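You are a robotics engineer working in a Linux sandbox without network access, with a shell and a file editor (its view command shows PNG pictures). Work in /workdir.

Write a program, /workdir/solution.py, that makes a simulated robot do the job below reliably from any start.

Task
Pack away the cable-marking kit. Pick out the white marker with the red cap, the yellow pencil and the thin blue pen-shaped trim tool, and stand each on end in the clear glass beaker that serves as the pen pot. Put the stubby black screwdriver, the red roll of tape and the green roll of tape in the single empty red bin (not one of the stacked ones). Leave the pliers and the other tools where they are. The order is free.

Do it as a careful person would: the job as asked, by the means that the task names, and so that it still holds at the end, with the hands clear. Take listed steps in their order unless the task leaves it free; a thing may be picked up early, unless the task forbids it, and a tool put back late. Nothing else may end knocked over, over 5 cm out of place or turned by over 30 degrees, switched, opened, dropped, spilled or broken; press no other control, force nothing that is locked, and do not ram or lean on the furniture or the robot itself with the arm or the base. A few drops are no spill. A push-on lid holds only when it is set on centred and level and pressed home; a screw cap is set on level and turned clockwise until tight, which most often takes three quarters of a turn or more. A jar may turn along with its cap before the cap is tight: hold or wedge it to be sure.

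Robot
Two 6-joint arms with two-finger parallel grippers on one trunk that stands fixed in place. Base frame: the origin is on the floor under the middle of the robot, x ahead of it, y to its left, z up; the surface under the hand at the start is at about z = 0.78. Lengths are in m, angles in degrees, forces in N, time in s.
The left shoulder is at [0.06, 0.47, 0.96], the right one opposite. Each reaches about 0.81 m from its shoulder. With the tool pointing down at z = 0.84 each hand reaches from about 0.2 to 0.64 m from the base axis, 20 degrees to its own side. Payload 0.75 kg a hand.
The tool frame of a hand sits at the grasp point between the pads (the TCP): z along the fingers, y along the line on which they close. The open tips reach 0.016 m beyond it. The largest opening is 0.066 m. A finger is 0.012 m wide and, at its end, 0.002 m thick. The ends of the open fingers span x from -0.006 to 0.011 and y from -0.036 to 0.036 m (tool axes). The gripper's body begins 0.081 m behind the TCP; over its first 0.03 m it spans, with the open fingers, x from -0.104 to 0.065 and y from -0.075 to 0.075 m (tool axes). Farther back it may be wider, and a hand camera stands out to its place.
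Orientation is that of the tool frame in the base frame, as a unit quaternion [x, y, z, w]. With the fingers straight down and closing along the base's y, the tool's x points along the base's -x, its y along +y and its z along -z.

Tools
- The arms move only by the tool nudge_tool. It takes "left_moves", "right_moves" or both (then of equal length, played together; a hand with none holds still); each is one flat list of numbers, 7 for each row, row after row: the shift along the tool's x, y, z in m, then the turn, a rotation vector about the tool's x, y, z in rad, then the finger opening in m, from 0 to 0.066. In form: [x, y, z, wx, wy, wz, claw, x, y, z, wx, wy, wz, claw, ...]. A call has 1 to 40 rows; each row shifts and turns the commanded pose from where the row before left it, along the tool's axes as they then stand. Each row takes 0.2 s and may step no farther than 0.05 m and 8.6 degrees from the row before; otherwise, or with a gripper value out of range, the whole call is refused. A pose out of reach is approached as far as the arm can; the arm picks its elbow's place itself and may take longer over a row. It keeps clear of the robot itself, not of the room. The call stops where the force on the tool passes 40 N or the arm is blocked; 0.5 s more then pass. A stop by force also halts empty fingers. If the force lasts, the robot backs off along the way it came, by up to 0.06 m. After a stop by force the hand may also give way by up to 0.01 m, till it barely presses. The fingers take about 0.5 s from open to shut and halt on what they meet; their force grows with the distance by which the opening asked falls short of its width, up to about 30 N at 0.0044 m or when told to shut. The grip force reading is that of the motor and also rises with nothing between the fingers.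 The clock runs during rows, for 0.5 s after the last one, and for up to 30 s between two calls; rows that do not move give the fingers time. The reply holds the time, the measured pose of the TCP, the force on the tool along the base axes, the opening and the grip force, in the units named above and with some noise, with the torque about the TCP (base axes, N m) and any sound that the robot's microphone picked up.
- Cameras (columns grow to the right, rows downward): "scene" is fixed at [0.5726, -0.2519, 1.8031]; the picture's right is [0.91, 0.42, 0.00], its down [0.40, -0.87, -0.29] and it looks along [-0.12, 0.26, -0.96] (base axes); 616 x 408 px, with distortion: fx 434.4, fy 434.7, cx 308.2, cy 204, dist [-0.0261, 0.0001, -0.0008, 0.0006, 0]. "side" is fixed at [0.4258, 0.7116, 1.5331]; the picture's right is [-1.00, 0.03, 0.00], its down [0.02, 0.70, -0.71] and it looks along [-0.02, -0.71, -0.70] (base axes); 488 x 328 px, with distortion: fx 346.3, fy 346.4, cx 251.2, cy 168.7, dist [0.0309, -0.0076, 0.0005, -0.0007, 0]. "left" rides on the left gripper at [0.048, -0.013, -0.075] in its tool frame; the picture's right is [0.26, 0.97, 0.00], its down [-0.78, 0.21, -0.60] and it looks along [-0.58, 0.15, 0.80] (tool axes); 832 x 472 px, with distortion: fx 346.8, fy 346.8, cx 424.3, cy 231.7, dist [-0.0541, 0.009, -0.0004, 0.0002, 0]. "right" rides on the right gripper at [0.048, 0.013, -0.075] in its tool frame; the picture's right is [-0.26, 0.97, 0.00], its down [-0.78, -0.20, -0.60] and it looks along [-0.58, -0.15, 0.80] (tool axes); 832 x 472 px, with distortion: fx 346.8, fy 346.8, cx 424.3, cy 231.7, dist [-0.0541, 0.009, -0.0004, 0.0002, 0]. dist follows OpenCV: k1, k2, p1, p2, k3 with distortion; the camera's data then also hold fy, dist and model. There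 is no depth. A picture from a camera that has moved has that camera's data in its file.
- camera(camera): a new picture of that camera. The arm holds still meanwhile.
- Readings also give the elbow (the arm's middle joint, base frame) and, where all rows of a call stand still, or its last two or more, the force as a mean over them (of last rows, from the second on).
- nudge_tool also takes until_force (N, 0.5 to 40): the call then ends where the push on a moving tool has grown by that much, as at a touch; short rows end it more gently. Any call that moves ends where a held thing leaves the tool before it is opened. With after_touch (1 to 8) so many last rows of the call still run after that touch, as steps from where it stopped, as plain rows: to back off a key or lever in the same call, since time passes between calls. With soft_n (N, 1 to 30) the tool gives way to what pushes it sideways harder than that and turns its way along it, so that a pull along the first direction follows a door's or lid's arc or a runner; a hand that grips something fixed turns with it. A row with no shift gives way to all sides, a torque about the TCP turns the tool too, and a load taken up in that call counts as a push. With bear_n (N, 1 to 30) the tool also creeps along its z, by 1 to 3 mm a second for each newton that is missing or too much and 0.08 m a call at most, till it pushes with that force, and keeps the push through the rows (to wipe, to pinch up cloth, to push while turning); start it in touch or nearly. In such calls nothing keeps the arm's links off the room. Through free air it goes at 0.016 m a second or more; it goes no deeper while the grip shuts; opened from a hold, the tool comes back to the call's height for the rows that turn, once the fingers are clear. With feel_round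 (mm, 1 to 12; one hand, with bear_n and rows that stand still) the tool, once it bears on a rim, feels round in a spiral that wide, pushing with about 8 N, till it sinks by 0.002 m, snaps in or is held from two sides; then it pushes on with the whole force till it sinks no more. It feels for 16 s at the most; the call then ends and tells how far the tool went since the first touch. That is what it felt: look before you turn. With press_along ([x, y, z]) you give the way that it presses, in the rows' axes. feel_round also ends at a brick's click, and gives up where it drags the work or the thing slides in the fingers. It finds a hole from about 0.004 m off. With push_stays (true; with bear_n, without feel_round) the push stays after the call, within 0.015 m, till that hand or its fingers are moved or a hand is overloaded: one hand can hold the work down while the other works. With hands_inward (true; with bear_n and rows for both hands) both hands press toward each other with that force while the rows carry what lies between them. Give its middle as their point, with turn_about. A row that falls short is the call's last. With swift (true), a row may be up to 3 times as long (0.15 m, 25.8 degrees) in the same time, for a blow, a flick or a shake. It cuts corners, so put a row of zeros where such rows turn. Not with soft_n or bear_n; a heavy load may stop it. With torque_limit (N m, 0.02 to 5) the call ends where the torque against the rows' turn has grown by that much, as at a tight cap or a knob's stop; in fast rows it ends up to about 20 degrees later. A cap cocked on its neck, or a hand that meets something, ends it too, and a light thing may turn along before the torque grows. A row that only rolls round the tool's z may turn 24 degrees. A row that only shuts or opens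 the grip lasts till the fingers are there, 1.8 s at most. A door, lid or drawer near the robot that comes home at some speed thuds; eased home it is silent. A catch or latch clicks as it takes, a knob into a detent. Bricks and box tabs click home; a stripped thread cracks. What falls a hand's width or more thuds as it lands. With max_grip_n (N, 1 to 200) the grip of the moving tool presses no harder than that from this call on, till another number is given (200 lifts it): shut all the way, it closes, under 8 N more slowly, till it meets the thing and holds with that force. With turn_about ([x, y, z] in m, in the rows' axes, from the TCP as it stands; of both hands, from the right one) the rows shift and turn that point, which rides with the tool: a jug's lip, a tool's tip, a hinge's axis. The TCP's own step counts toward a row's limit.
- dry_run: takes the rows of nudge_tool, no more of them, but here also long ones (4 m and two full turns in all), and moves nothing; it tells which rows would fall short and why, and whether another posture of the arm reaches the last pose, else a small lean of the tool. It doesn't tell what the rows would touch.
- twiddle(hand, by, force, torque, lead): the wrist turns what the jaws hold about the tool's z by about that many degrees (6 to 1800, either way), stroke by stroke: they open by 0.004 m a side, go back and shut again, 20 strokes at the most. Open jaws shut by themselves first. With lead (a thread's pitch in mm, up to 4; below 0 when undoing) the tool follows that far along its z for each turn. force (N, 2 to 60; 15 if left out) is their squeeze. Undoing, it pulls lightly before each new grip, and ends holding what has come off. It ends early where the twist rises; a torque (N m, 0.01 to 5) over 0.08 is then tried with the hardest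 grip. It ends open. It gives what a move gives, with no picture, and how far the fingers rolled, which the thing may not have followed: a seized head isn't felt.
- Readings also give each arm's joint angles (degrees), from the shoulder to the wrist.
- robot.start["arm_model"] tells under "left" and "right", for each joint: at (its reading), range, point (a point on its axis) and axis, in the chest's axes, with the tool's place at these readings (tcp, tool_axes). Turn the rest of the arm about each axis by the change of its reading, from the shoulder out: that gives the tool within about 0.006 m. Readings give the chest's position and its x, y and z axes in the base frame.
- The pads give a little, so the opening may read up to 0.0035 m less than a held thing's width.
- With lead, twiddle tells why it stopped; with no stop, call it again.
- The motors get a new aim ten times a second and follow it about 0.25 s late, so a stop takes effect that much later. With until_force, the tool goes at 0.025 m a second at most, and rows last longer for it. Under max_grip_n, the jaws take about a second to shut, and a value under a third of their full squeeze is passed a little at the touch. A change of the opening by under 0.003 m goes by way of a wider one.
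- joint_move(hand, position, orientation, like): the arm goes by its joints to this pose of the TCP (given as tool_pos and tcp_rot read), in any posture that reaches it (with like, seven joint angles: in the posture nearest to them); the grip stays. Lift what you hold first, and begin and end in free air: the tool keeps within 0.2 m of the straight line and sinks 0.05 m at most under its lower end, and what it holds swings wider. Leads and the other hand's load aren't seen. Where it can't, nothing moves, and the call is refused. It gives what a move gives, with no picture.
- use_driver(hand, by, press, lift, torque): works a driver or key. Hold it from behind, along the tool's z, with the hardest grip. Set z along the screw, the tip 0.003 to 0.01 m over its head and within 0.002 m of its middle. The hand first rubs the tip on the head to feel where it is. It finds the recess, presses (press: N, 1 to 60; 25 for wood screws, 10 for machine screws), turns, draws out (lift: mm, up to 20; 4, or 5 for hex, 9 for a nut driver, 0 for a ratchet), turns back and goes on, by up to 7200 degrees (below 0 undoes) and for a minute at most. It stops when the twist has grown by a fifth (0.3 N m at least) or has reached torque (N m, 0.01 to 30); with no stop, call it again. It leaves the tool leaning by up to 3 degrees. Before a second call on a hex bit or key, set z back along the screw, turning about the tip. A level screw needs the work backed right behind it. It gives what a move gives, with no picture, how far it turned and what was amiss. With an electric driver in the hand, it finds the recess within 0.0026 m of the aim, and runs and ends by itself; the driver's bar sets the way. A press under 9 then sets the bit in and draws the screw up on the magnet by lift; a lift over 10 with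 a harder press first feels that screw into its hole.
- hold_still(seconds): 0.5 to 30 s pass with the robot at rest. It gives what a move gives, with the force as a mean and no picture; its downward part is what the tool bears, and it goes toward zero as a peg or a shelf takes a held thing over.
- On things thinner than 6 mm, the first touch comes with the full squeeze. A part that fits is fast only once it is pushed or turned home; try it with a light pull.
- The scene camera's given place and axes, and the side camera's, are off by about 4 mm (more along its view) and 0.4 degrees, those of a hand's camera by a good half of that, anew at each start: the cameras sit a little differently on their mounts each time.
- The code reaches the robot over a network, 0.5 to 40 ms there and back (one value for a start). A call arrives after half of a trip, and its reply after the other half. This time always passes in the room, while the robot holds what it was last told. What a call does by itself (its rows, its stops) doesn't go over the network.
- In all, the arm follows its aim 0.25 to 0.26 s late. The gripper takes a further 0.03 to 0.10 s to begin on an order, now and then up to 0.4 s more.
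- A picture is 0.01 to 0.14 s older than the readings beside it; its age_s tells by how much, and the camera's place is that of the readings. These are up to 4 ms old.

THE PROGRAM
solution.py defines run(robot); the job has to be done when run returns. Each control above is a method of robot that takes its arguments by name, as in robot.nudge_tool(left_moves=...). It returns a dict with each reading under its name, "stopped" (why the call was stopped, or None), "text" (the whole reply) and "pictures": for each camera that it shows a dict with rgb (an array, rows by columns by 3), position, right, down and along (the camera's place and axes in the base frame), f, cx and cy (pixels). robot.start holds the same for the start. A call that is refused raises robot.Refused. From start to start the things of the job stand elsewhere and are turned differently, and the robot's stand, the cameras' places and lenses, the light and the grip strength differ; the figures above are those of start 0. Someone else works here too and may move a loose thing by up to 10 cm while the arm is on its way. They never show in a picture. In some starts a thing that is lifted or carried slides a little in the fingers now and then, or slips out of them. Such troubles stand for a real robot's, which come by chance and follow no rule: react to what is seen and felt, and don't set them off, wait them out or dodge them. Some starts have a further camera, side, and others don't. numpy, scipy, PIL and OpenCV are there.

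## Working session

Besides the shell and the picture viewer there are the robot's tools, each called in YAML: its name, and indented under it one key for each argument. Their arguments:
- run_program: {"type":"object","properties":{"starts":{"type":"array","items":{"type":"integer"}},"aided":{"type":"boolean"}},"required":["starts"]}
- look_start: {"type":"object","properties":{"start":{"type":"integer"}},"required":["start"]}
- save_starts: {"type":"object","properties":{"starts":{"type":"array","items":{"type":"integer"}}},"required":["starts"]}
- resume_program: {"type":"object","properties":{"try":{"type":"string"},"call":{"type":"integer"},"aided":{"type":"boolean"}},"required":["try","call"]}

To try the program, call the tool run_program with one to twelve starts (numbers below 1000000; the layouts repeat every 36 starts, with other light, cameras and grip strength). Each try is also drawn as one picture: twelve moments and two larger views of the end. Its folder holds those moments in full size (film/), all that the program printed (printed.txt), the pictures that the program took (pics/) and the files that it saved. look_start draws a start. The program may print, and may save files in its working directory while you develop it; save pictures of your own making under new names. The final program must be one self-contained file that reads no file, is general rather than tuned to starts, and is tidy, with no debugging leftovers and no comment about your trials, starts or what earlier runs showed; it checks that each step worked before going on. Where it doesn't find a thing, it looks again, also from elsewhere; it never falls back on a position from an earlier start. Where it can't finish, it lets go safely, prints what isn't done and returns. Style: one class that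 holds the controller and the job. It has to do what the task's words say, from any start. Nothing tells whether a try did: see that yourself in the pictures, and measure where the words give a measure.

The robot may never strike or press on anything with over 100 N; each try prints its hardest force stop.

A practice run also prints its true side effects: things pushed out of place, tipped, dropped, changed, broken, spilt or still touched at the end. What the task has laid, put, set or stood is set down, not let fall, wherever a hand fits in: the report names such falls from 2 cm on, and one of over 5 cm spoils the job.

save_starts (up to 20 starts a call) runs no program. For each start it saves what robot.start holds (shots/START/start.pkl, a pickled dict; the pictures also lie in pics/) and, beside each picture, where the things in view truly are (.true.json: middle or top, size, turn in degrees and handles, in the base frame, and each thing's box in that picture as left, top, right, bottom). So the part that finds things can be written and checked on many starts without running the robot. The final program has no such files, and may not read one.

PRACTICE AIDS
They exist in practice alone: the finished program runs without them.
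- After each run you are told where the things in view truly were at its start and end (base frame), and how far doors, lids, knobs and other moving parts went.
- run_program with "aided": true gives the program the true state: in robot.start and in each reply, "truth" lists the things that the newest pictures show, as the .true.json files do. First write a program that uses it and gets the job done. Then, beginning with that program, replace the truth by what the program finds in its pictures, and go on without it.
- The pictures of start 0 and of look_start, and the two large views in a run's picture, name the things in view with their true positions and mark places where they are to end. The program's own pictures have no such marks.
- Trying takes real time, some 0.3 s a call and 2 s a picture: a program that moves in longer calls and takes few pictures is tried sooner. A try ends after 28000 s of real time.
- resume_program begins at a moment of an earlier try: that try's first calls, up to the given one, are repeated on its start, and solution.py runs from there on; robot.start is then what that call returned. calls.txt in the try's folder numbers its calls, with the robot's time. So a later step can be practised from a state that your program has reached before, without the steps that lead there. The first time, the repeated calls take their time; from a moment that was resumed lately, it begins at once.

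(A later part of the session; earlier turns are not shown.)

```bash
cd /workdir; sed -n 288,548p src/e_job.py
```

```text
        return True

    def relocate(self, thing, views):
        """Finds a thing that lies open again where it was or, if it has been moved, nearby."""
        fit = self.fit_lying(thing, views, NEAR, keep_yaw=True)
        if fit.score < SURE:
            fit = best(fit, self.fit_lying(thing, views, AROUND, keep_yaw=thing.name == "bin"))
        return self.note(thing, fit, FOUND)

    def inside(self, vessel):
        return [thing for thing in self.things.values() if thing.place == vessel]

    def map_table(self, view):
        """Notes the bare wood, and as clutter whatever else lies on the table."""
        known = np.zeros(view.shown.shape, bool)
        for thing in self.things.values():
            if thing.place != "unknown":
                known |= silhouette(view, self.body(thing)[::3], 4)
        pixels = project(view, GRID)
        shown = (sample(view.shown, pixels) > 0.5) & (GRID[..., 0] > self.edge + 0.004)
        self.bare = np.where(shown, sample(np.maximum(view.woody, known), pixels) > 0.5, self.bare)
        taken = cv2.morphologyEx(np.uint8(shown & ~self.bare), cv2.MORPH_OPEN, disc(5))[::3, ::3]
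        rim, spots = taken > cv2.erode(taken, disc(3)), GRID[::3, ::3]
        self.clutter = np.vstack([spots[taken > 0] + 0.045 * UP]
                                 + [spots[rim] + height * UP for height in np.arange(0.003, 0.045, 0.006)])

    def body(self, thing):
        return placed(thing.shape.points, thing.axes, thing.origin)

    def obstacles(self, without=None):
        bodies = [self.body(thing) for thing in self.things.values()
                  if thing.place not in ("unknown", "hand") and thing.name != without]
        return cKDTree(np.vstack([self.clutter, *bodies]), balanced_tree=False, compact_nodes=False)

    def aim(self, side, target, distance, elevation, along=None):
        """Brings a hand's camera to look at a place through the gap between the fingertips, if wished along a line."""
        camera, other = self.arms[side].camera, SIDES[side == "left"]
        sight = unit(np.array([0.002, 0.0, 0.016]) - camera)
        obstacles, partner = self.obstacles(), np.vstack([self.hand(other), self.limbs(other)])

        def pose_of(params):
            axes = pointing(*params[:3])
            return target - axes @ (params[3] * sight + camera), axes

        def cost(params, _):
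            tcp, axes = pose_of(params)
            spheres = placed(hand_spheres(side, OPEN), axes, tcp)
            apart = np.linalg.norm(spheres[::4, None, :3] - partner[::2, :3], axis=2).min()
            return (self.strain(side, [tcp], axes) + ((np.arcsin(-axes[2] @ sight) - elevation) / rad(10)) ** 2
                    + ((params[3] - distance) / 0.05) ** 2 + excess(0.14, apart, 0.015)
                    + (0.0 if along is None else excess(0.55, abs(along @ axes @ sight), 0.2))
                    + 3 * crowding(clearance(obstacles, spheres), 0.029) + excess(TABLE + 0.1, tcp[2], 0.01))

        outward = bearing(target - SHOULDER[side])
        seeds = [(outward + rad(swing), rad(tilt), rad(roll), distance)
                 for swing, tilt, roll in product((-45, -20, 0, 20, 45), (0, 20, 40), (0, -150, 150))]
        value, params = cheapest(cost, seeds, (0.2, 0.15, 0.2, 0.03))
        if value > HOPELESS:
            return []
        self.arms[side].opening = OPEN
        self.travel(side, *pose_of(params))
        return [self.look(side)]

    def scan(self, postures):
        """Hand pictures from some postures high above the table."""
        sides, views = [side for side in SIDES if not self.arms[side].load], []
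        for posture in postures:
            self.follow({side: self.sweep([self.joints(side), rad(posture)]) for side in sides})
            views += [self.look(side) for side in sides]
        return views

    def survey(self):
        """Finds the table, calibrates both arms, and finds the things."""
        for side in SIDES:
            self.anchor(side, self.parking(side))
        scene = self.look("scene")
        self.bare, self.edge = table_top(scene)
        hide(scene, edging(self.edge))
        self.reference = grain_reference(scene)
        views = self.scan(LOOKOUTS[:3])
        if min(len(arm.sightings) for arm in self.arms.values()) < 3:
            views += self.scan(LOOKOUTS[3:])
        for thing in self.things.values():
            if not self.note(thing, self.fit_lying(thing, [scene], ANYWHERE), SURE):
                self.note(thing, self.fit_lying(thing, [scene] + views[2:], ANYWHERE), SURE)
            if thing.name == "bin" and thing.place == "table":
                self.note(thing, self.fit_lying(thing, [scene] + views, NEAR), FOUND)
        self.map_table(scene)

    def close_look(self, place, elevation=rad(75)):
        """A picture of a place from the nearer hand, if that is free."""
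        side = min(SIDES, key=lambda side: np.linalg.norm(place - SHOULDER[side]))
        views = [] if self.arms[side].load else self.aim(side, place, 0.28, elevation)
        self.park()
        return views

    def search(self, thing, scene):
        """Looks for a lost thing at its vessel and then all over the table, closely at each likely place."""
        home, at_home, views = self.things.get(HOMES.get(thing.name)), Record(score=0.0), [scene]
        if home and home.place == "table":
            close = self.close_look(home.origin, rad(50 if home.name == "beaker" else 75))
            at_home = self.fit_at_home(thing, close + [scene])
            if self.note(thing, at_home, SURE):
                return
        ruled_out = []
        for attempt in range(5):
            if attempt == 1:
                views += self.close_look(thing.origin)
            elif attempt == 2:
                views += self.scan(LOOKOUTS)
            guess = self.fit_lying(thing, [without(view, ruled_out) for view in views], ANYWHERE)
            suspect = changed(thing, axes=guess.axes, origin=guess.origin, level=TABLE)
            if guess.score > FAINT:
                if self.note(thing, self.fit_lying(suspect, self.close_look(guess.origin) + [scene], NEAR), SURE):
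                    return
                ruled_out.append(self.body(suspect))
        self.park()
        thing.searches += not self.note(thing, at_home, FOUND)

    def take_stock(self):
        """With the hands out of the way, brings the places of all things up to date, also of those put away."""
        self.park()
        scene = self.look("scene")
        for thing in self.things.values():
            if thing.place == "table" and not self.relocate(thing, [scene]):
                thing.place = "unknown"
            if thing.place not in ("table", "hand"):
                self.note(thing, self.fit_lying(thing, [scene], ANYWHERE), SURE if thing.place == "unknown" else PLAIN)
        self.map_table(scene)
        for thing in self.things.values():
            if thing.place == "unknown" and thing.searches < 3:
                self.search(thing, scene)
                self.map_table(scene)

    # ------------------------------------------------------------ planning

    def strain(self, side, tcps, axes):
        """Cost of holding the tool at some places: a stretched elbow, a straight wrist or a joint's end."""
        worst, first = 0.0, None
        for tcp in tcps:
            q = self.solve(side, tcp, axes, first)
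            if q is None:
                return 1000 * np.linalg.norm(tcp - HAND * axes[:, 2] - SHOULDER[side])
            first = q if first is None else first
            motor = q - self.arms[side].errors[:6]
            worst = max(worst, excess(rad(55), q[2], rad(11)) + excess(rad(39), q[2], rad(1.5))
                        + excess(rad(18), min(abs(q[4]), abs(motor[4])), rad(7))
                        + excess(np.maximum(LOWEST_JOINTS - motor, motor - HIGHEST_JOINTS).max(), 0, rad(1))
                        + (abs(q - first)[[3, 5]].max() / rad(35)) ** 2 + 0.1 * (q[3] ** 2 + q[5] ** 2 / 2))
        return worst

    def hand_crowding(self, side, obstacles, opening, tcp, axes, shifts):
        model = hand_spheres(side, round(opening, 3))
        spheres = placed(model, axes, tcp)
        over_table = (spheres[:, 2] - spheres[:, 3])[model[:, 2] < -0.02].min() - TABLE
        return crowding(min(clearance(obstacles, spheres, shifts), over_table), 0.013)

    def grasp_cost(self, side, thing, grasp, obstacles, bound):
        cost = grasp.cost + self.strain(side, [grasp.tcp, grasp.tcp + grasp.entry + 0.055 * UP], grasp.axes)
        if cost < bound:
            cost += self.hand_crowding(side, obstacles, grasp.opening, grasp.tcp, grasp.axes,
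                                       [0 * UP, grasp.entry, grasp.entry + 0.03 * UP])
        if cost < bound and not grasp.around:
            own = cKDTree(self.body(thing)[::2])
            fingers = placed(hand_spheres(side, grasp.opening), grasp.axes, grasp.tcp)
            cost += crowding(clearance(own, fingers, [0 * UP, 0.01 * UP]), 0.007)
        return cost

    def free_spots(self, thing, obstacles):
        """Bare places where a thing can wait for the arm that is nearer to its home, and their cost."""
        home = self.things[HOMES[thing.name]]
        taker = min(SIDES, key=lambda side: np.linalg.norm(home.origin - SHOULDER[side]))
        room = cv2.distanceTransform(np.uint8(self.bare), cv2.DIST_L2, 3) * CELL
        size = np.linalg.norm(thing.shape.points[:, :2], axis=1).max()

        def spot_cost(spot):
            row, column = np.clip(np.int32((spot - GRID[0, 0])[:2] / CELL), 0, np.array(room.shape) - 1)
            low, high = obstacles.query([spot, spot + 0.08 * UP])[0]
            return (excess(size + 0.012, room[row, column], 0.005) + excess(size + 0.03, low, 0.015)
                    + excess(0.1, high, 0.03) + excess(np.hypot(*(spot - SHOULDER[taker])[:2]), 0.55, 0.04))

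        spots = GRID[::14, ::14][room[::14, ::14] > size].astype(float)
        return spots, spot_cost

    def site(self, side, thing, hold, goal, obstacles):
        if goal == "beaker":
            return beaker_site(side, thing.shape, hold, self.things[goal])
        if goal == "bin":
            return bin_site(side, thing.shape, hold, self.things[goal], self.inside(goal))
        spots, spot_cost = self.free_spots(thing, obstacles)
        costs = [spot_cost(spot) + excess(np.hypot(*(spot - SHOULDER[side])[:2]), 0.57, 0.04) for spot in spots]
        return table_site(side, thing.shape, hold, spots[np.argsort(costs)[:5]], spot_cost)

    def plan_release(self, side, thing, hold, goal, obstacles, earlier=None):
        """The best pose in which to let go of a thing at a goal; an earlier plan is improved on with care."""
        site = self.site(side, thing, hold, goal, obstacles)
        opening = min(OPEN, hold.width + (0.02 if goal == "table" else 0.009))
        vessel = cKDTree(self.body(self.things[goal])) if goal == "beaker" else obstacles

        def cost(params, bound):
            pose = site.pose_of(params)
            total, lifts = pose.cost, np.outer(np.linspace(0, 0.85, 7), pose.rise)
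            total += excess(TABLE + 0.001, (pose.tcp + 0.016 * pose.axes[:, 2])[2], 0.002)
            if earlier:
                total += 0.7 * min(1.0, angle_between(pose.axes, earlier.axes))
            if total < bound:
                total += self.strain(side, [pose.tcp, pose.tcp + pose.rise], pose.axes)
            if total < bound:
                total += self.hand_crowding(side, obstacles, opening, pose.tcp, pose.axes, lifts[:3])
            if total < bound:
                spheres = placed(thing.shape.spheres, pose.axes @ hold.axes, pose.tcp + pose.axes @ hold.origin)
                total += crowding(clearance(vessel, spheres, lifts), 0.011 if goal == "beaker" else 0.008)
                if goal == "beaker":
                    total += excess(0.008, clearance(obstacles, spheres, lifts), 0.007)
            return total

        seeds = site.seeds + ([earlier.params] if earlier else [])
        value, params = cheapest(cost, seeds, site.steps, 4 if earlier else 2)
        return changed(site.pose_of(params), cost=value, params=params, opening=opening, goal=goal)

    def plan_move(self, thing, goal):
        """The best arm and grasp to bring a thing to a goal; grasps that have failed cost more."""
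        obstacles = self.obstacles(thing.name)
        grasps = [grasp_pose(thing, option) for option in grasp_options(thing.shape)]
        families = {}
        for side, grasp in product(SIDES, sorted(grasps, key=lambda grasp: grasp.cost)):
            option = grasp.option
            key = side, option.grip, option.pitch, (option.cant if thing.shape.kind == "tape" else option.yaw)
            bound = families[key][0] if key in families else HOPELESS
            cost = self.grasp_cost(side, thing, grasp, obstacles, bound) if grasp.cost < bound else bound
            if cost < bound:
                families[key] = cost, side, grasp
        best = Record(cost=np.inf)
        for side in SIDES:
            choices = [(cost + thing.failed.count((side, grasp.option.grip, grasp.option.yaw)), grasp)
                       for cost, owner, grasp in families.values() if owner == side]
            least = 0.0
            for cost, grasp in sorted(choices, key=lambda choice: choice[0])[:16]:
                if cost + 0.5 * least < best.cost:
                    release = self.plan_release(side, thing, grasp.hold, goal, obstacles)
                    least = min(least or np.inf, release.cost, 2 * POOR)
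                    if cost + release.cost < best.cost:
                        best = Record(cost=cost + release.cost, thing=thing, side=side, grasp=grasp, release=release)
        if best.cost < np.inf:
            release = self.plan_release(best.side, thing, best.grasp.hold, goal, obstacles, best.release)
            best.cost, best.release = best.cost - best.release.cost + release.cost, release
        return best

    def plan_thing(self, thing):
        """Brings a thing straight home, unless that goes better by way of another place on the table."""
        home, detour = HOMES[thing.name], DETOUR * (1 + 2 * thing.relays)
        direct = self.plan_move(thing, home)
        if direct.cost < detour + 1.5 or thing.relays > 3:
            return direct
        relay = self.plan_move(thing, "table")
        if relay.cost + detour < direct.cost:
            release, hold = relay.release, relay.grasp.hold
            waiting = changed(thing, axes=rot(2, bearing(release.axes @ hold.axes[:, 0])),
                              origin=np.r_[release.params[:2], TABLE + thing.shape.rest])
            onward = self.plan_move(waiting, home)
            if relay.cost + onward.cost + detour < direct.cost:
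```

```bash
cd /workdir; cat src/b_things.py; ls runs | tail -15; cat dev/trailer.py
```

```text
# ---------------------------------------------------------------- shapes of the things

FACING, OUTLINE, ALWAYS = (0.0, 2.0), (-0.28, 0.28), (-2.0, 2.0)
BIN_FLOOR, BEAKER_FLOOR, BEAKER_RIM, BEAKER_RADIUS = 0.006, 0.003, 0.095, 0.0343
TAPE_HEIGHT, TAPE_RADIUS, HOLE_RADIUS = 0.019, 0.031, 0.017

# Where to pinch a thing: how far from its origin, its width there, the fingertips' height over the table, and a cost.
Grip = namedtuple("Grip", "along width tip_height cost")


def revolve(profile, step, axis=0):
    """Points and normals on the surface swept by a polyline of (position on the axis, radius)."""
    points, normals = [], []
    for start, end in zip(np.array(profile[:-1]), np.array(profile[1:])):
        count = max(1, round(np.linalg.norm(end - start) / step))
        along, outward = unit(end - start)
        for share in (np.arange(count) + 0.5) / count:
            position, radius = start + share * (end - start)
            angles = np.linspace(0, 2 * np.pi, 2 * max(3, round(np.pi * radius / step)), endpoint=False)
            ring = heading(angles + 2.4 * len(points))
            points.append(radius * ring + position * UP)
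            normals.append(along * ring - outward * UP)
    order = [2, 0, 1] if axis == 0 else [0, 1, 2]
    return np.vstack(points)[:, order], np.vstack(normals)[:, order]


def joined(*surfaces):
    return tuple(np.vstack(arrays) for arrays in zip(*surfaces))


def quad(corners, step):
    """Points on a flat four-cornered face."""
    a, b, c, d = np.array(corners)
    u = np.linspace(0, 1, int(np.linalg.norm(b - a) / step) + 2)[:, None, None]
    v = np.linspace(0, 1, int(np.linalg.norm(d - a) / step) + 2)[None, :, None]
    return ((1 - v) * (a + u * (b - a)) + v * (d + u * (c - d))).reshape(-1, 3)


def outline(points, margin, axis=0):
    """Points and normals that lie a margin off the convex hull, to be used where seen edge-on."""
    normals = np.array([np.cos(lat) * heading(lon) + np.sin(lat) * UP
                        for lat, lon in product(rad(np.arange(-75, 76, 15)), rad(np.arange(0, 360, 15)))])
    normals = normals[:, [2, 0, 1]] if axis == 0 else normals
    reach = normals @ points.T
    n, p = np.nonzero(reach > reach.max(1, keepdims=True) - 1e-4)
    weight = 1 / np.bincount(p)[p] ** 0.7
    chosen = np.searchsorted(np.cumsum(weight), (np.arange(360) + 0.5) / 360 * weight.sum())
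    return points[p[chosen]] + margin * normals[n[chosen]], normals[n[chosen]]


def edges(corners, margin):
    """Like an outline, for a body with flat faces: points and normals along the edges of its hull."""
    hull, points, normals = ConvexHull(corners), [], []
    for face, neighbours in enumerate(hull.neighbors):
        for other in neighbours[neighbours > face]:
            start, end = corners[np.intersect1d(*hull.simplices[[face, other]])]
            first, second = hull.equations[[face, other], :3]
            bend = np.linalg.norm(second - first)
            if bend > 0.3:
                shares = np.linspace(0.05, 0.95, int(np.linalg.norm(end - start) * bend / 0.004) + 1)[:, None]
                fan = (0.618 * np.arange(len(shares))[:, None] % 1 - 0.5) * (1 - 0.3 / bend)
                points.append(start + shares * (end - start))
                normals.append(unit((first + second) / 2 + fan * (second - first)))
    return np.vstack(points) + margin * np.vstack(normals), np.vstack(normals)


def feature(colour, surface, where=FACING, present=True, weight=1.0, hint=False):
    """Probe points at which a colour has to be present or absent; a hint only serves to tell things apart."""
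    points, normals = surface
    order = np.random.default_rng(0).permutation(len(points))
    return Record(colour=colour, points=np.float32(np.c_[points, np.ones(len(points))][order]),
                  planes=np.float32(np.c_[normals, (points * normals).sum(1)][order]),
                  where=where, present=present, weight=weight, hint=hint)


def halo(colour, points, margin, axis=0, weight=1.0):
    return feature(colour, outline(points, margin, axis), OUTLINE, False, weight)


def beads(places, radii):
    """Spheres (x, y, z, radius) along x."""
    return np.c_[places, np.zeros((len(places), 2)), radii * np.ones(len(places))]


def thin_pen(colour):
    """A 0.12 m pen along x with its point at the negative end."""
    body = revolve([(-0.048, 0), (-0.047, 0.0033), (0.0595, 0.0033), (0.06, 0)], 0.003)[0]
    point = revolve([(-0.06, 0), (-0.048, 0.0033)], 0.002)[0]
    ends = [revolve([(x, 0.0015), (x + 0.005, 0.0015)], 0.002) for x in (-0.047, 0.054, -0.054, 0.061)]
    features = [feature(colour, revolve([(-0.046, 0.002), (0.058, 0.002)], 0.005)),
                halo(colour, body, 0.005, weight=2.0),
                feature("wood", outline(body, 0.008), OUTLINE, weight=0.5, hint=True),
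                feature(colour, joined(*ends[:2]), ALWAYS, weight=0.2),
                feature(colour, joined(*ends[2:]), ALWAYS, False, 0.2),
                feature("edgy", revolve([(-0.058, 0.001), (-0.054, 0.002)], 0.001), ALWAYS, weight=0.04),
                feature("edgy", revolve([(0.067, 0.002), (0.071, 0.001)], 0.001), ALWAYS, False, 0.04)]
    return Record(kind="pen", colour=colour, rest=0.003, half=0.06, features=features,
                  grips=(Grip(0.047, 0.007, 0.0, 0.0), Grip(-0.038, 0.007, 0.0, 0.3)),
                  points=np.vstack([body, point]), spheres=beads(np.linspace(-0.057, 0.057, 24), 0.0035))


def marker():
    """Along x with the cap at the positive end."""
    body = revolve([(-0.0675, 0), (-0.067, 0.0092), (0.067, 0.0092), (0.0675, 0)], 0.003)[0]
    cap = revolve([(0.022, 0.008), (0.066, 0.008), (0.0665, 0)], 0.005)
    plug = revolve([(-0.0665, 0), (-0.066, 0.007), (-0.06, 0.007)], 0.003)
    features = [feature("red", joined(cap, plug), weight=1.2),
                feature("white", revolve([(-0.057, 0.007), (0.018, 0.007)], 0.005), weight=0.7),
                feature("red", revolve([(-0.057, 0.007), (0.018, 0.007)], 0.005), present=False),
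                halo("red", body, 0.004), halo("white", body, 0.004, weight=0.5)]
    return Record(kind="pen", colour="red", rest=0.009, half=0.0675, features=features,
                  grips=(Grip(0.048, 0.02, 0.003, 0.3), Grip(-0.048, 0.018, 0.003, 0.0)), points=body,
                  spheres=beads(np.linspace(-0.06, 0.06, 16), 0.01))


def screwdriver():
    """Along x, from the thickest part of the handle toward the bit."""
    profile = np.array([(-0.018, 0), (-0.017, 0.011), (-0.01, 0.0172), (0.008, 0.0175), (0.025, 0.013),
                        (0.033, 0.0145), (0.035, 0)])
    handle = revolve(profile, 0.003)[0]
    shaft = revolve([(0.034, 0.003), (0.069, 0.003), (0.072, 0)], 0.003)[0]
    features = [feature("dark", revolve(profile * 0.93, 0.006)), halo("dark", handle, 0.004),
                feature("steel", revolve([(0.038, 0.002), (0.07, 0.002)], 0.003), weight=0.6),
                feature("steel", outline(shaft[shaft[:, 0] > 0.045], 0.005), OUTLINE, False, 0.3),
                feature("wood", outline(handle, 0.012), OUTLINE, weight=0.5, hint=True),
                feature("green", revolve(profile * 0.93, 0.006), present=False, weight=2.0),
                feature("orange", revolve([(-0.032, 0.008), (0.05, 0.008)], 0.005), present=False, weight=4.0)]
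    spheres = np.vstack([beads([-0.002, 0.006, 0.015, 0.024], [0.017, 0.017, 0.015, 0.014]),
                         beads(np.linspace(0.038, 0.07, 8), 0.003)])
    return Record(kind="screwdriver", colour="dark", rest=0.0165, features=features,
                  grips=(Grip(0.002, 0.034, 0.006, 0.0), Grip(0.052, 0.006, 0.003, 1.0)),
                  points=np.vstack([handle, shaft]), spheres=spheres)


def tape(colour):
    """Lying flat, about z."""
    top = TAPE_HEIGHT / 2
    body = revolve([(-top, HOLE_RADIUS), (-top, TAPE_RADIUS), (top, TAPE_RADIUS), (top, HOLE_RADIUS),
                    (-top, HOLE_RADIUS)], 0.003, 2)[0]
    features = [feature(colour, revolve([(-top, 0.03), (top, 0.03), (top, 0.021)], 0.005, 2)),
                feature(colour, revolve([(top, 0.0195), (top, 0.016)], 0.002, 2), present=False),
                halo(colour, body, 0.004, 2)]
    if colour == "red":
        features.append(feature("green", revolve([(top, 0.028), (top, 0.018)], 0.004, 2), present=False, weight=3.0))
    spheres = np.array([[*(0.025 * heading(angle) + z * UP), 0.0065]
                        for angle, z in product(rad(np.arange(0, 360, 15)), (-0.003, 0.003))])
    return Record(kind="tape", colour=colour, rest=top, features=features, points=body, spheres=spheres)


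def beaker():
    """Standing on the origin; the glass shows only as the dark lines of its rim and its foot."""
    def ring(height, radius):
        return revolve([(height - 1e-4, radius), (height, radius)], 0.003, 2)
    features = [feature("line", ring(BEAKER_RIM, BEAKER_RADIUS), ALWAYS),
                feature("line", ring(BEAKER_FLOOR, 0.0235), ALWAYS, weight=0.5, hint=True),
                feature("line", ring(BEAKER_RIM, BEAKER_RADIUS + 0.008), ALWAYS, False, 0.5),
                feature("line", ring(BEAKER_RIM, BEAKER_RADIUS - 0.007), ALWAYS, False, 0.5)]
    wall = revolve([(0, 0.03), (0.01, 0.032), (BEAKER_RIM - 0.004, 0.032), (BEAKER_RIM + 0.002, 0.037)], 0.003, 2)
    return Record(kind="beaker", colour=None, rest=0.0, points=wall[0], features=features)


def parts_bin():
    """Standing on the origin with the low hopper front toward +y."""
    w, back, foot, step, front, rim, lip = 0.0455, -0.09, 0.067, 0.042, 0.094, 0.079, 0.042
    faces = [[(-w, back, 0), (w, back, 0), (w, back, rim), (-w, back, rim)],
             [(-w, foot, 0), (w, foot, 0), (w, front, lip - 0.015), (-w, front, lip - 0.015)],
             [(-w, front, lip - 0.015), (w, front, lip - 0.015), (w, front, lip), (-w, front, lip)],
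             [(-w, back, rim), (w, back, rim), (w, back - 0.005, rim), (-w, back - 0.005, rim)]]
    for x in (-w, w):
        flange = x * 0.053 / w
        faces += [[(x, back, 0), (x, step, 0), (x, step, rim), (x, back, rim)],
                  [(x, step, 0), (x, foot, 0), (x, front, lip), (x, step, rim)],
                  [(x, back, rim), (x, step, rim), (flange, step, rim), (flange, back, rim)]]
    points = np.vstack([quad(face, 0.003) for face in faces])
    inside = points[::41] * [0.9, 0.95, 1]
    corners = np.vstack(faces)
    features = [feature("red", edges(corners, -0.003), OUTLINE), feature("red", edges(corners, 0.003), OUTLINE, False),
                feature("red", (inside, 0 * inside), ALWAYS, weight=0.4)]
    return Record(kind="bin", colour="red", rest=0.0, points=points, features=features)


SHAPES = {"bin": parts_bin(), "beaker": beaker(), "marker": marker(), "pencil": thin_pen("yellow"),
          "trim tool": thin_pen("blue"), "red tape": tape("red"), "green tape": tape("green"),
          "screwdriver": screwdriver()}

018_start146
018_start147
018_start148
019_start119
019_start121
019_start148
019_start149
019_start150
019_start151
019_start152
019_start153
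019_start154
019_start155
019_start156
019_start157


# ================================================================ DEV TRAILER
import pickle as _pickle, time as _time, traceback as _tb
_LOG = []
_TXT = open("log.txt", "w")
def _say(*a):
    print(*a, file=_TXT); _TXT.flush()
class _Proxy:
    def __init__(self, robot):
        self._r = robot; self.start = robot.start; self.Refused = robot.Refused; self.t = 0.0; self.n = 0; self.truth = {}
        self._note(robot.start)
    def _note(self, rep):
        self.truth = rep.get("truth") or self.truth
    def __getattr__(self, name):
        f = getattr(self._r, name)
        def call(**kw):
            self.n += 1
            try:
                rep = f(**kw)
            except self.Refused as e:
                _say("   REFUSED", name, e); _LOG.append((name, kw, str(e))); raise
            self.t = rep.get("time_s", self.t); self._note(rep)
            r = dict(rep)
            if r.get("pictures"):
                r["pictures"] = {c: {**p, "rgb": cv2.imencode(".png", p["rgb"])[1]} for c, p in r["pictures"].items()}
            _LOG.append((name, kw, r))
            if rep.get("stopped"): _say("   STOP", self.n, rep["stopped"])
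            txt = rep.get("text", "")
            for line in txt.split("\n"):
                if "sound" in line or "heard" in line or "thud" in line: _say("   SOUND", self.n, line)
            return rep
        return call
_TN = {"marker": "marker pen", "beaker": "lab beaker", "pencil": "pencil", "trim tool": "trim tool", "screwdriver": "stubby screwdriver",
       "bin": "stacking parts bin", "red tape": "insulating tape", "green tape": "insulating tape"}
def _err(K, thing):
    c = [t for t in (K.robot.truth or []) if t["name"] == _TN[thing.name]]
    if not c: return ""
    o = thing.origin + (0.026 * thing.axes[:, 0] if thing.name == "screwdriver" else 0)
    t = min(c, key=lambda t: np.linalg.norm(np.array(t["centre"]) - o))
    return "err %s tilt %s" % (np.round((o - np.array(t["centre"])) * 1e3).astype(int), t.get("tilt"))
def _wrap(owner, name, after):
    g = owner is None
    f = globals()[name] if g else getattr(owner, name, None)
    if f is None: return
    def w(*a, **k):
        t0 = _time.process_time(); r = f(*a, **k); after(r, _time.process_time() - t0, *a, **k); return r
    if g: globals()[name] = w
    else: setattr(owner, name, w)
_last = {}
_mm = lambda v: np.round(np.asarray(v) * 1e3, 1)
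_wrap(None, "find_lying", lambda r, dt, *a, **k: _last.update(fit=r))
_wrap(None, "find_held", lambda r, dt, views, shape, tcp, axes, hold, *a, **k: _say("   held", shape.colour, "%.2f sh %.2f" % (r.score, r.shown), _mm(r.params[:3]), "swing %.1f" % np.degrees(r.params[3])))
0 and _wrap(None, "find_standing", lambda r, dt, views, shape, *a, **k: _say("   leaning", shape.colour, "%.2f sh %.2f" % (r.score, r.shown), np.round(r.params, 3)))
_wrap(None, "match_grain", lambda r, dt, view, ref, pivot, search: _say("   grain", _last["K"].robot.n, search, "NONE" if r is None else "%.2f shift %s" % (r.likeness, _mm(r.position + r.axes.T @ view.axes @ (pivot - view.position) - pivot)), "%.1fs" % dt))
def _fit(tag):
    return lambda r, dt, K, thing, views, *a, **k: _say("   " + tag, thing.name, r.place, len(views), *a, "%.2f sh %.2f" % (r.score, r.shown), _mm(r.origin), "yaw %.0f" % np.degrees(bearing(r.axes[:, 0])), _err(K, Record(name=thing.name, origin=r.origin, axes=r.axes)), "%.1fs" % dt)
_wrap(KitPacker, "fit_lying", _fit("table"))
_wrap(KitPacker, "fit_at_home", _fit("home"))
_VIEWS = {}
_wrap(KitPacker, "look", lambda v, dt, K, camera: _VIEWS.update({K.robot.n: (v.position, v.axes, v.wood_tone, cv2.imencode(".png", np.uint8(v.shown))[1], {n: (t.place, t.axes.copy(), t.origin.copy()) for n, t in K.things.items()},
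      {s: (K.tool(s), a.load and a.load.name, a.hold and (a.hold.axes.copy(), a.hold.origin.copy(), a.hold.width), a.opening) for s, a in K.arms.items()})}))
def _rel(r, dt, K, side, thing, hold, goal, obstacles, earlier=None):
    if K.arms[side].load: _say("  release", goal, "%.1f" % r.cost, np.round(r.params, 3), "%.1fs" % dt)
_wrap(KitPacker, "plan_release", _rel)
def _held(K, side):
    arm = K.arms[side]
    if not arm.load: return ""
    tcp, axes = K.tool(side)
    return "HOLD " + _err(K, Record(name=arm.load.name, origin=tcp + axes @ arm.hold.origin, axes=axes @ arm.hold.axes))
def _plan(r, dt, K, thing, goal, *a, **k):
    if r.cost == np.inf: return _say("  plan", thing.name, goal, "none")
    _say("  plan", thing.name, goal, r.side, "%.1f+%.1f" % (r.cost - r.release.cost, r.release.cost), "w%.0f p%.0f c%.0f" % (r.grasp.hold.width * 1e3, np.degrees(r.grasp.option.pitch), np.degrees(r.grasp.option.cant)), np.round(r.release.params, 3), "%.1fs" % dt)
_wrap(KitPacker, "plan_move", _plan)
def _glide(r, dt, K, side, tcp, axes, *a, **k):
    p, R = K.tool(side)
    _say("   glide", K.robot.n, side[0], "to", _mm(tcp), "off", _mm(p - tcp), "%.1f deg" % np.degrees(np.linalg.norm(turn_of(R @ axes.T))), "Fz", K.reading[side + "_force"][2], "w", K.reading[side + "_gripper_width"], _held(K, side))
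_wrap(KitPacker, "glide", _glide)
_wrap(KitPacker, "travel", _glide)
_wrap(KitPacker, "relax", lambda r, dt, K, side: _say("   relax", K.robot.n, _mm(K.tool(side)[0]), K.reading[side + "_force"], K.reading[side + "_gripper_force"]))
_wrap(KitPacker, "way_up", lambda r, dt, K, side, grasp: _say("   way", _mm(r[-1]), "edge gap", _mm(K.load(side)[:, 0].min() - K.edge.mean())))
_wrap(KitPacker, "feel_table", lambda r, dt, K, side, grasp: r and _say("   touch", side, _mm((K.tool(side)[0] + K.tool(side)[1] @ grasp.tip)[2] - TABLE), "w%.0f" % (grasp.hold.width * 1e3)))
_wrap(KitPacker, "grip", lambda r, dt, K, side, opening, *a, **k: _say("   grip", K.robot.n, side[0], opening, "->", r, K.reading[side + "_gripper_force"], "F", K.reading[side + "_force"]))
def _enter(name, text):
    f = getattr(KitPacker, name, None)
    if f is None: return
    def w(K, *a, **k):
        _say("%s t=%.0f n=%d" % (name.upper(), K.robot.t, K.robot.n), text(K, *a, **k)); return f(K, *a, **k)
    setattr(KitPacker, name, w)
_enter("pick", lambda K, plan: "%s %s > %s" % (plan.thing.name, plan.side, plan.release.goal))
_enter("put", lambda K, side, earlier, *a: "%s %s" % (side, earlier.goal))
_enter("take_stock", lambda K, *a: "")
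_enter("back_off", lambda K, *a: "")
_enter("search", lambda K, thing, *a: thing.name)
_enter("lay_aside", lambda K, side, *a: side)
_enter("confirm", lambda K, side, thing: thing.name)
_print = print
def print(*a, **k):
    if "file" in k or not str(a[0]).startswith("trying"): _print(*a, **k)
    if "file" not in k: _print("PRINT", *a, file=_TXT)
def run(robot):
    proxy = _Proxy(robot); K = _last["K"] = KitPacker(proxy)
    try:
        K.work()
    except Exception:
        _say(_tb.format_exc()); _print(_tb.format_exc()[-600:])
    finally:
        for side in SIDES: _say(side, np.round(np.degrees(K.arms[side].errors[:6]), 1), _mm(K.arms[side].errors[6:12]), np.round(np.degrees(K.arms[side].errors[12:]), 1))
        _say("END t=%.0f cpu=%.0f" % (proxy.t, _time.process_time()))
        _pickle.dump((robot.start, _LOG), open("log.pkl", "wb")); _pickle.dump(_VIEWS, open("views.pkl", "wb"))
```

```bash
cd /workdir; sed -n 278,289p src/e_job.py; grep -nE "PRINT|STOP|SEARCH|PICK|plan |PUT|LAY" runs/019_start156/log.txt | cut -c1-200 | head -60; ls runs/019_start156
```

```text
    def note(self, thing, fit, least):
        """Takes a fit as the thing's pose if it is good enough; a vessel takes its contents along."""
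        if fit.score < least:
            return False
        axes = np.eye(3) if thing.shape.kind in ("tape", "beaker") else fit.axes
        for inner in self.inside(thing.name):
            spin = axes @ thing.axes.T
            inner.axes, inner.origin = spin @ inner.axes, fit.origin + spin @ (inner.origin - thing.origin)
        thing.axes, thing.origin, thing.place = axes, fit.origin, fit.place
        thing.level = fit.origin[2] - thing.shape.rest
        return True

25:  plan green tape bin left 22.4+30.1 w15 p-24 c-8 [0.005 0.051 0.702 0.569 0.218 0.03 ] 4.4s
26:  plan green tape table left 6.6+0.9 w15 p8 c-16 [ 0.325 -0.059  5.648  0.   ] 1.1s
27:  plan green tape bin right 0.5+0.9 w15 p0 c0 [-0.     0.033 -0.329  0.009 -0.006  0.002] 10.2s
28:PICK t=33 n=14 green tape left > table
35:PRINT trying again: the green tape is not where it was
47:  plan green tape bin none
48:  plan green tape table none
49:  plan red tape bin right 0.5+0.9 w15 p0 c-8 [-0.000e+00  3.400e-02 -4.406e+00  9.000e-03 -6.000e-03  2.000e-03] 4.3s
50:PICK t=72 n=25 red tape right > bin
61:PUT t=89 n=32 right bin
87:  plan green tape bin none
88:  plan green tape table none
89:  plan screwdriver bin right 1.3+1.1 w6 p8 c0 [0.002 0.033 0.56  0.328 0.012 0.002] 2.3s
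90:PICK t=114 n=45 screwdriver right > bin
101:PUT t=133 n=52 right bin
127:  plan green tape bin none
128:  plan green tape table none
129:  plan trim tool beaker left 0.2+0.7 w7 p-8 c0 [-1.727  0.292 -0.009  0.008  0.006] 3.7s
130:PICK t=156 n=65 trim tool left > beaker
144:PUT t=180 n=74 left beaker
175:  plan green tape bin none
176:  plan green tape table none
177:  plan pencil beaker left 0.1+0.6 w7 p0 c0 [-0.639  0.225 -0.017  0.007  0.008] 4.3s
178:PICK t=223 n=91 pencil left > beaker
195:PUT t=250 n=103 left beaker
227:  plan green tape bin none
228:  plan green tape table none
229:  plan marker beaker left 0.3+1.6 w18 p0 c0 [-0.65   0.106 -0.009 -0.011  0.007] 12.6s
230:PICK t=296 n=120 marker left > beaker
243:PUT t=328 n=129 left beaker
276:  plan green tape bin none
277:  plan green tape table none
278:PRINT not done: the green tape is not in the bin
calls.txt
film
film.png
log.pkl
log.txt
pics
printed.txt
solution.py
views.pkl
```

```bash
cd /workdir; cat src/a_geom.py
```

```text
"""Packs away the cable-marking kit: three pens into the beaker, two tapes and a screwdriver into the bin.

All places are kept in the frame of the scene camera. Hand pictures are matched to the wood grain
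that this camera sees, which tells where a hand truly is and so calibrates each arm as it works.
"""
from collections import namedtuple
from contextlib import suppress
from functools import lru_cache
from itertools import product
from types import SimpleNamespace as Record

import cv2
import numpy as np
from scipy.optimize import least_squares
from scipy.spatial import ConvexHull, cKDTree
from scipy.spatial.transform import Rotation

rad = np.radians
TABLE = 0.78
UP = np.array([0.0, 0.0, 1.0])
SIDES = ("left", "right")
OPEN = 0.066


class Trouble(Exception):
    """A step did not work and has to be tried afresh."""


def changed(record, **fields):
    return Record(**{**vars(record), **fields})


# ---------------------------------------------------------------- arm

MIRROR = {"left": -1, "right": 1}
SHOULDER = {side: np.array([0.06, -0.47 * MIRROR[side], 0.96]) for side in SIDES}
UPPER_ARM, FOREARM, HAND = np.array([0.0596, 0.0, 0.3]), 0.3, 0.1997
LOWEST_JOINTS = rad([-165, -95, 33, -160, -95, -168])
HIGHEST_JOINTS = rad([165, 66, 160, 160, 115, 168])


def rot(axis, angle):
    """Rotation matrix (or a stack of them) about axis 0, 1 or 2."""
    i, j = (axis + 1) % 3, (axis + 2) % 3
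    matrix = np.zeros(np.shape(angle) + (3, 3))
    matrix[..., axis, axis] = 1
    matrix[..., i, i] = matrix[..., j, j] = np.cos(angle)
    matrix[..., j, i] = np.sin(angle)
    matrix[..., i, j] = -matrix[..., j, i]
    return matrix


def turn(vector):
    return Rotation.from_rotvec(vector).as_matrix()


def turn_of(matrix):
    return Rotation.from_matrix(matrix).as_rotvec()


def angle_between(first, second):
    return np.linalg.norm(turn_of(first.T @ second))


def eased(steps):
    """Shares of a way that is so many steps long, with a half step at either end."""
    count = int(steps) + 2
    return np.r_[np.arange(count - 1) + 0.5, count - 1] / (count - 1)


def wrap(angle):
    return (angle + np.pi) % (2 * np.pi) - np.pi


def unit(vector):
    return vector / np.linalg.norm(vector, axis=-1, keepdims=True)


def bearing(vector):
    return np.arctan2(vector[..., 1], vector[..., 0])


def heading(angle):
    return np.stack([np.cos(angle), np.sin(angle), np.zeros_like(angle)], -1)


def pointing(azimuth, tilt=0.0, roll=0.0):
    """Tool axes with the fingers tilted from straight down toward an azimuth, then rolled."""
    return rot(2, azimuth) @ rot(1, np.pi - tilt) @ rot(2, roll)


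def links(side, q):
    """Elbow, wrist, TCP and tool axes at six joint angles."""
    mirror = MIRROR[side]
    waist = rot(2, mirror * q[0])
    elbow = SHOULDER[side] + waist @ rot(1, q[1]) @ UPPER_ARM
    forearm = waist @ rot(1, q[1] + q[2])
    wrist = elbow + FOREARM * forearm[:, 2]
    axes = forearm @ rot(2, mirror * q[3]) @ rot(1, q[4]) @ rot(2, mirror * q[5])
    return elbow, wrist, wrist + HAND * axes[:, 2], axes


def joints_for(side, tcp, axes, near=None):
    """Elbow-up joint angles for a tool pose, or None if it is out of reach."""
    mirror, upper = MIRROR[side], np.linalg.norm(UPPER_ARM)
    wrist = tcp - HAND * axes[:, 2] - SHOULDER[side]
    cosine = (wrist @ wrist - upper ** 2 - FOREARM ** 2) / (2 * upper * FOREARM)
    if abs(cosine) > 1:
        return None
    waist, bend, kink = bearing(wrist), np.arccos(cosine), np.arctan2(UPPER_ARM[0], UPPER_ARM[2])
    lean = (np.arctan2(np.hypot(wrist[0], wrist[1]), wrist[2]) - kink
            - np.arctan2(FOREARM * np.sin(bend), upper + FOREARM * cosine))
    rest = (rot(2, waist) @ rot(1, lean + bend + kink)).T @ axes
    twist, roll = bearing(rest[:, 2]), np.arctan2(rest[2, 1], -rest[2, 0])
    pitch = np.arccos(np.clip(rest[2, 2], -1, 1))
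    flip = abs(twist) > rad(115) if near is None else abs(wrap(twist - mirror * near[3])) > np.pi / 2
    if flip:
        twist, pitch, roll = wrap(twist + np.pi), -pitch, wrap(roll + np.pi)
    return np.array([mirror * waist, lean, bend + kink, mirror * twist, pitch, mirror * roll])


def joint_lag(side, q, direction):
    """How far the soft joints come to rest from their command, by gravity and by friction."""
    elbow, wrist, tcp, _ = links(side, q)
    levers = (np.array([elbow, wrist, tcp]) - SHOULDER[side]) @ heading(MIRROR[side] * q[0])
    torque = levers @ [8.7, 8.0, 4.4]
    sag = np.array([0.0, 0.17 * torque + 0.12, 0.38, 0.0, 0.1, 0.0])
    friction = np.array([0.17, 0.75 + 0.055 * torque, 0.45, 0.24, 0.2, 0.16])
    return rad(sag - direction * friction)


@lru_cache(maxsize=None)
def hand_spheres(side, opening):
    """The gripper as spheres (x, y, z, radius) in the tool frame."""
    spheres = []
    depths = [0.014, 0.010, 0.005, 0.0, -0.007, -0.015, -0.024, -0.034, -0.044, -0.054, -0.07]
    for z, sign in product(depths, (-1, 1)):
        radius = np.interp(z, [-0.045, -0.02, 0.0, 0.016], [0.014, 0.0085, 0.004, 0.0015])
        low = np.interp(z, [-0.07, -0.052, 0.016], [-0.022, -0.031, -0.004]) + radius
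        high = np.interp(z, [-0.07, -0.05, -0.035, 0.016], [0.022, 0.032, 0.024, 0.008]) - radius
        for x in np.linspace(low, high, int((high - low) / max(radius, 0.003)) + 2):
            spheres.append((x, sign * (opening / 2 + radius), z, radius))
    for x, y in product(np.linspace(-0.02, 0.012, 3), np.linspace(-0.064, 0.064, 11)):
        spheres.append((x, y, -0.093, 0.015))
    spheres += [(x, 0.013 * MIRROR[side], -0.084, r) for x, r in ((0.052, 0.017), (0.032, 0.01))]
    spheres += [(x, y, -0.117, 0.023) for x, y in product((-0.085, -0.06), (-0.008, 0.008))]
    spheres += [(0.0, 0.0, z, 0.036) for z in (-0.125, -0.15, -0.175, -0.2)]
    return np.array(spheres)
```

```bash
cd /workdir; sed -n 1,50p runs/019_start156/log.txt | cut -c1-200; cat runs/019_start156/printed.txt
```

```text
   grain 5 True 0.89 shift [-14.5   1.4   2.3] 2.8s
   grain 6 True 0.85 shift [-16.8  -1.3   1.7] 2.7s
   grain 8 False 0.84 shift [ 2.9 -3.1  1. ] 0.4s
   grain 9 False 0.82 shift [-2.7 -1.1 -0.1] 0.4s
   grain 11 False 0.86 shift [ 0.5 -1.4 -0.2] 0.6s
   grain 12 False 0.85 shift [-0.  -1.1 -1.1] 0.6s
   table bin table 1 0.55 0.89 sh 1.00 [ 478.5 -156.5  780. ] yaw 113  0.3s
   table bin table 7 0.012 0.90 sh 1.00 [ 479. -157.  780.] yaw 114  1.5s
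   table beaker table 1 0.55 0.93 sh 1.00 [537. 115. 780.] yaw 0  0.3s
   table marker table 1 0.55 0.93 sh 1.00 [406.7 178.9 789. ] yaw 6  0.4s
   table pencil table 1 0.55 0.89 sh 1.00 [386.6  77.7 783. ] yaw 13  0.2s
   table trim tool table 1 0.55 0.93 sh 1.00 [412.5 -11.7 783. ] yaw 177  0.5s
   table red tape table 1 0.55 0.97 sh 1.00 [ 442.5 -388.   789.5] yaw 0  0.1s
   table green tape table 1 0.55 0.98 sh 1.00 [632.  144.  789.5] yaw 0  0.0s
   table screwdriver table 1 0.55 0.81 sh 1.00 [ 343.5 -373.3  796.5] yaw 150  0.7s
TAKE_STOCK t=22 n=12 
   table bin table 1 0.012 0.89 sh 1.00 [ 478.5 -156.6  780. ] yaw 113  0.1s
   table beaker table 1 0.012 0.93 sh 1.00 [537.3 115.  780. ] yaw 0  0.0s
   table marker table 1 0.012 0.93 sh 1.00 [406.7 178.9 789. ] yaw 6  0.2s
   table pencil table 1 0.012 0.89 sh 1.00 [386.   77.4 783. ] yaw 13  0.1s
   table trim tool table 1 0.012 0.93 sh 1.00 [412.5 -11.7 783. ] yaw 177  0.1s
   table red tape table 1 0.012 0.97 sh 1.00 [ 442.5 -388.   789.5] yaw 0  0.0s
   table green tape table 1 0.012 0.98 sh 1.00 [632.  144.  789.5] yaw 0  0.0s
   table screwdriver table 1 0.012 0.87 sh 1.00 [ 343.5 -373.   796.5] yaw 151  0.1s
  plan green tape bin left 22.4+30.1 w15 p-24 c-8 [0.005 0.051 0.702 0.569 0.218 0.03 ] 4.4s
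  plan green tape table left 6.6+0.9 w15 p8 c-16 [ 0.325 -0.059  5.648  0.   ] 1.1s
  plan green tape bin right 0.5+0.9 w15 p0 c0 [-0.     0.033 -0.329  0.009 -0.006  0.002] 10.2s
PICK t=33 n=14 green tape left > table
   glide 15 l to [614.5 166.2 880.5] off [-1.  -1.6 -0.1] 0.4 deg Fz -1.8 w 0.0659 
   grain 16 False 0.77 shift [ 1.9  2.9 -1.8] 0.2s
   table green tape table 1 0.012 True 0.96 sh 1.00 [632.2 143.5 789.5] yaw 0  0.0s
   glide 17 l to [614.7 165.7 825.5] off [-1.1 -0.3  1.6] 0.1 deg Fz 6.0 w 0.035 
   grain 18 False NONE 0.3s
   table green tape table 1 0.012 True 0.21 sh 0.92 [636.5 150.2 789.5] yaw 0  0.0s
PRINT trying again: the green tape is not where it was
BACK_OFF t=59 n=18 
TAKE_STOCK t=66 n=23 
   table bin table 1 0.012 0.89 sh 1.00 [ 478.5 -156.6  780. ] yaw 113  0.1s
   table beaker table 1 0.012 0.93 sh 1.00 [537.3 115.  780. ] yaw 0  0.0s
   table marker table 1 0.012 0.93 sh 1.00 [406.7 178.9 789. ] yaw 6  0.1s
   table pencil table 1 0.012 0.89 sh 1.00 [386.5  77.7 783. ] yaw 13  0.1s
   table trim tool table 1 0.012 0.93 sh 1.00 [412.5 -11.7 783. ] yaw 177  0.1s
   table red tape table 1 0.012 0.97 sh 1.00 [ 442.5 -388.   789.5] yaw 0  0.0s
   table green tape table 1 0.012 0.21 sh 1.00 [642.7 133.  789.5] yaw 0  0.0s
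   table green tape table 1 0.13 0.97 sh 1.00 [718.7 136.8 789.5] yaw 0  0.0s
   table screwdriver table 1 0.012 0.87 sh 1.00 [ 343.7 -373.   796.5] yaw 151  0.1s
  plan green tape bin none
  plan green tape table none
  plan red tape bin right 0.5+0.9 w15 p0 c-8 [-0.000e+00  3.400e-02 -4.406e+00  9.000e-03 -6.000e-03  2.000e-03] 4.3s
PICK t=72 n=25 red tape right > bin
not done: the green tape is not in the bin
```

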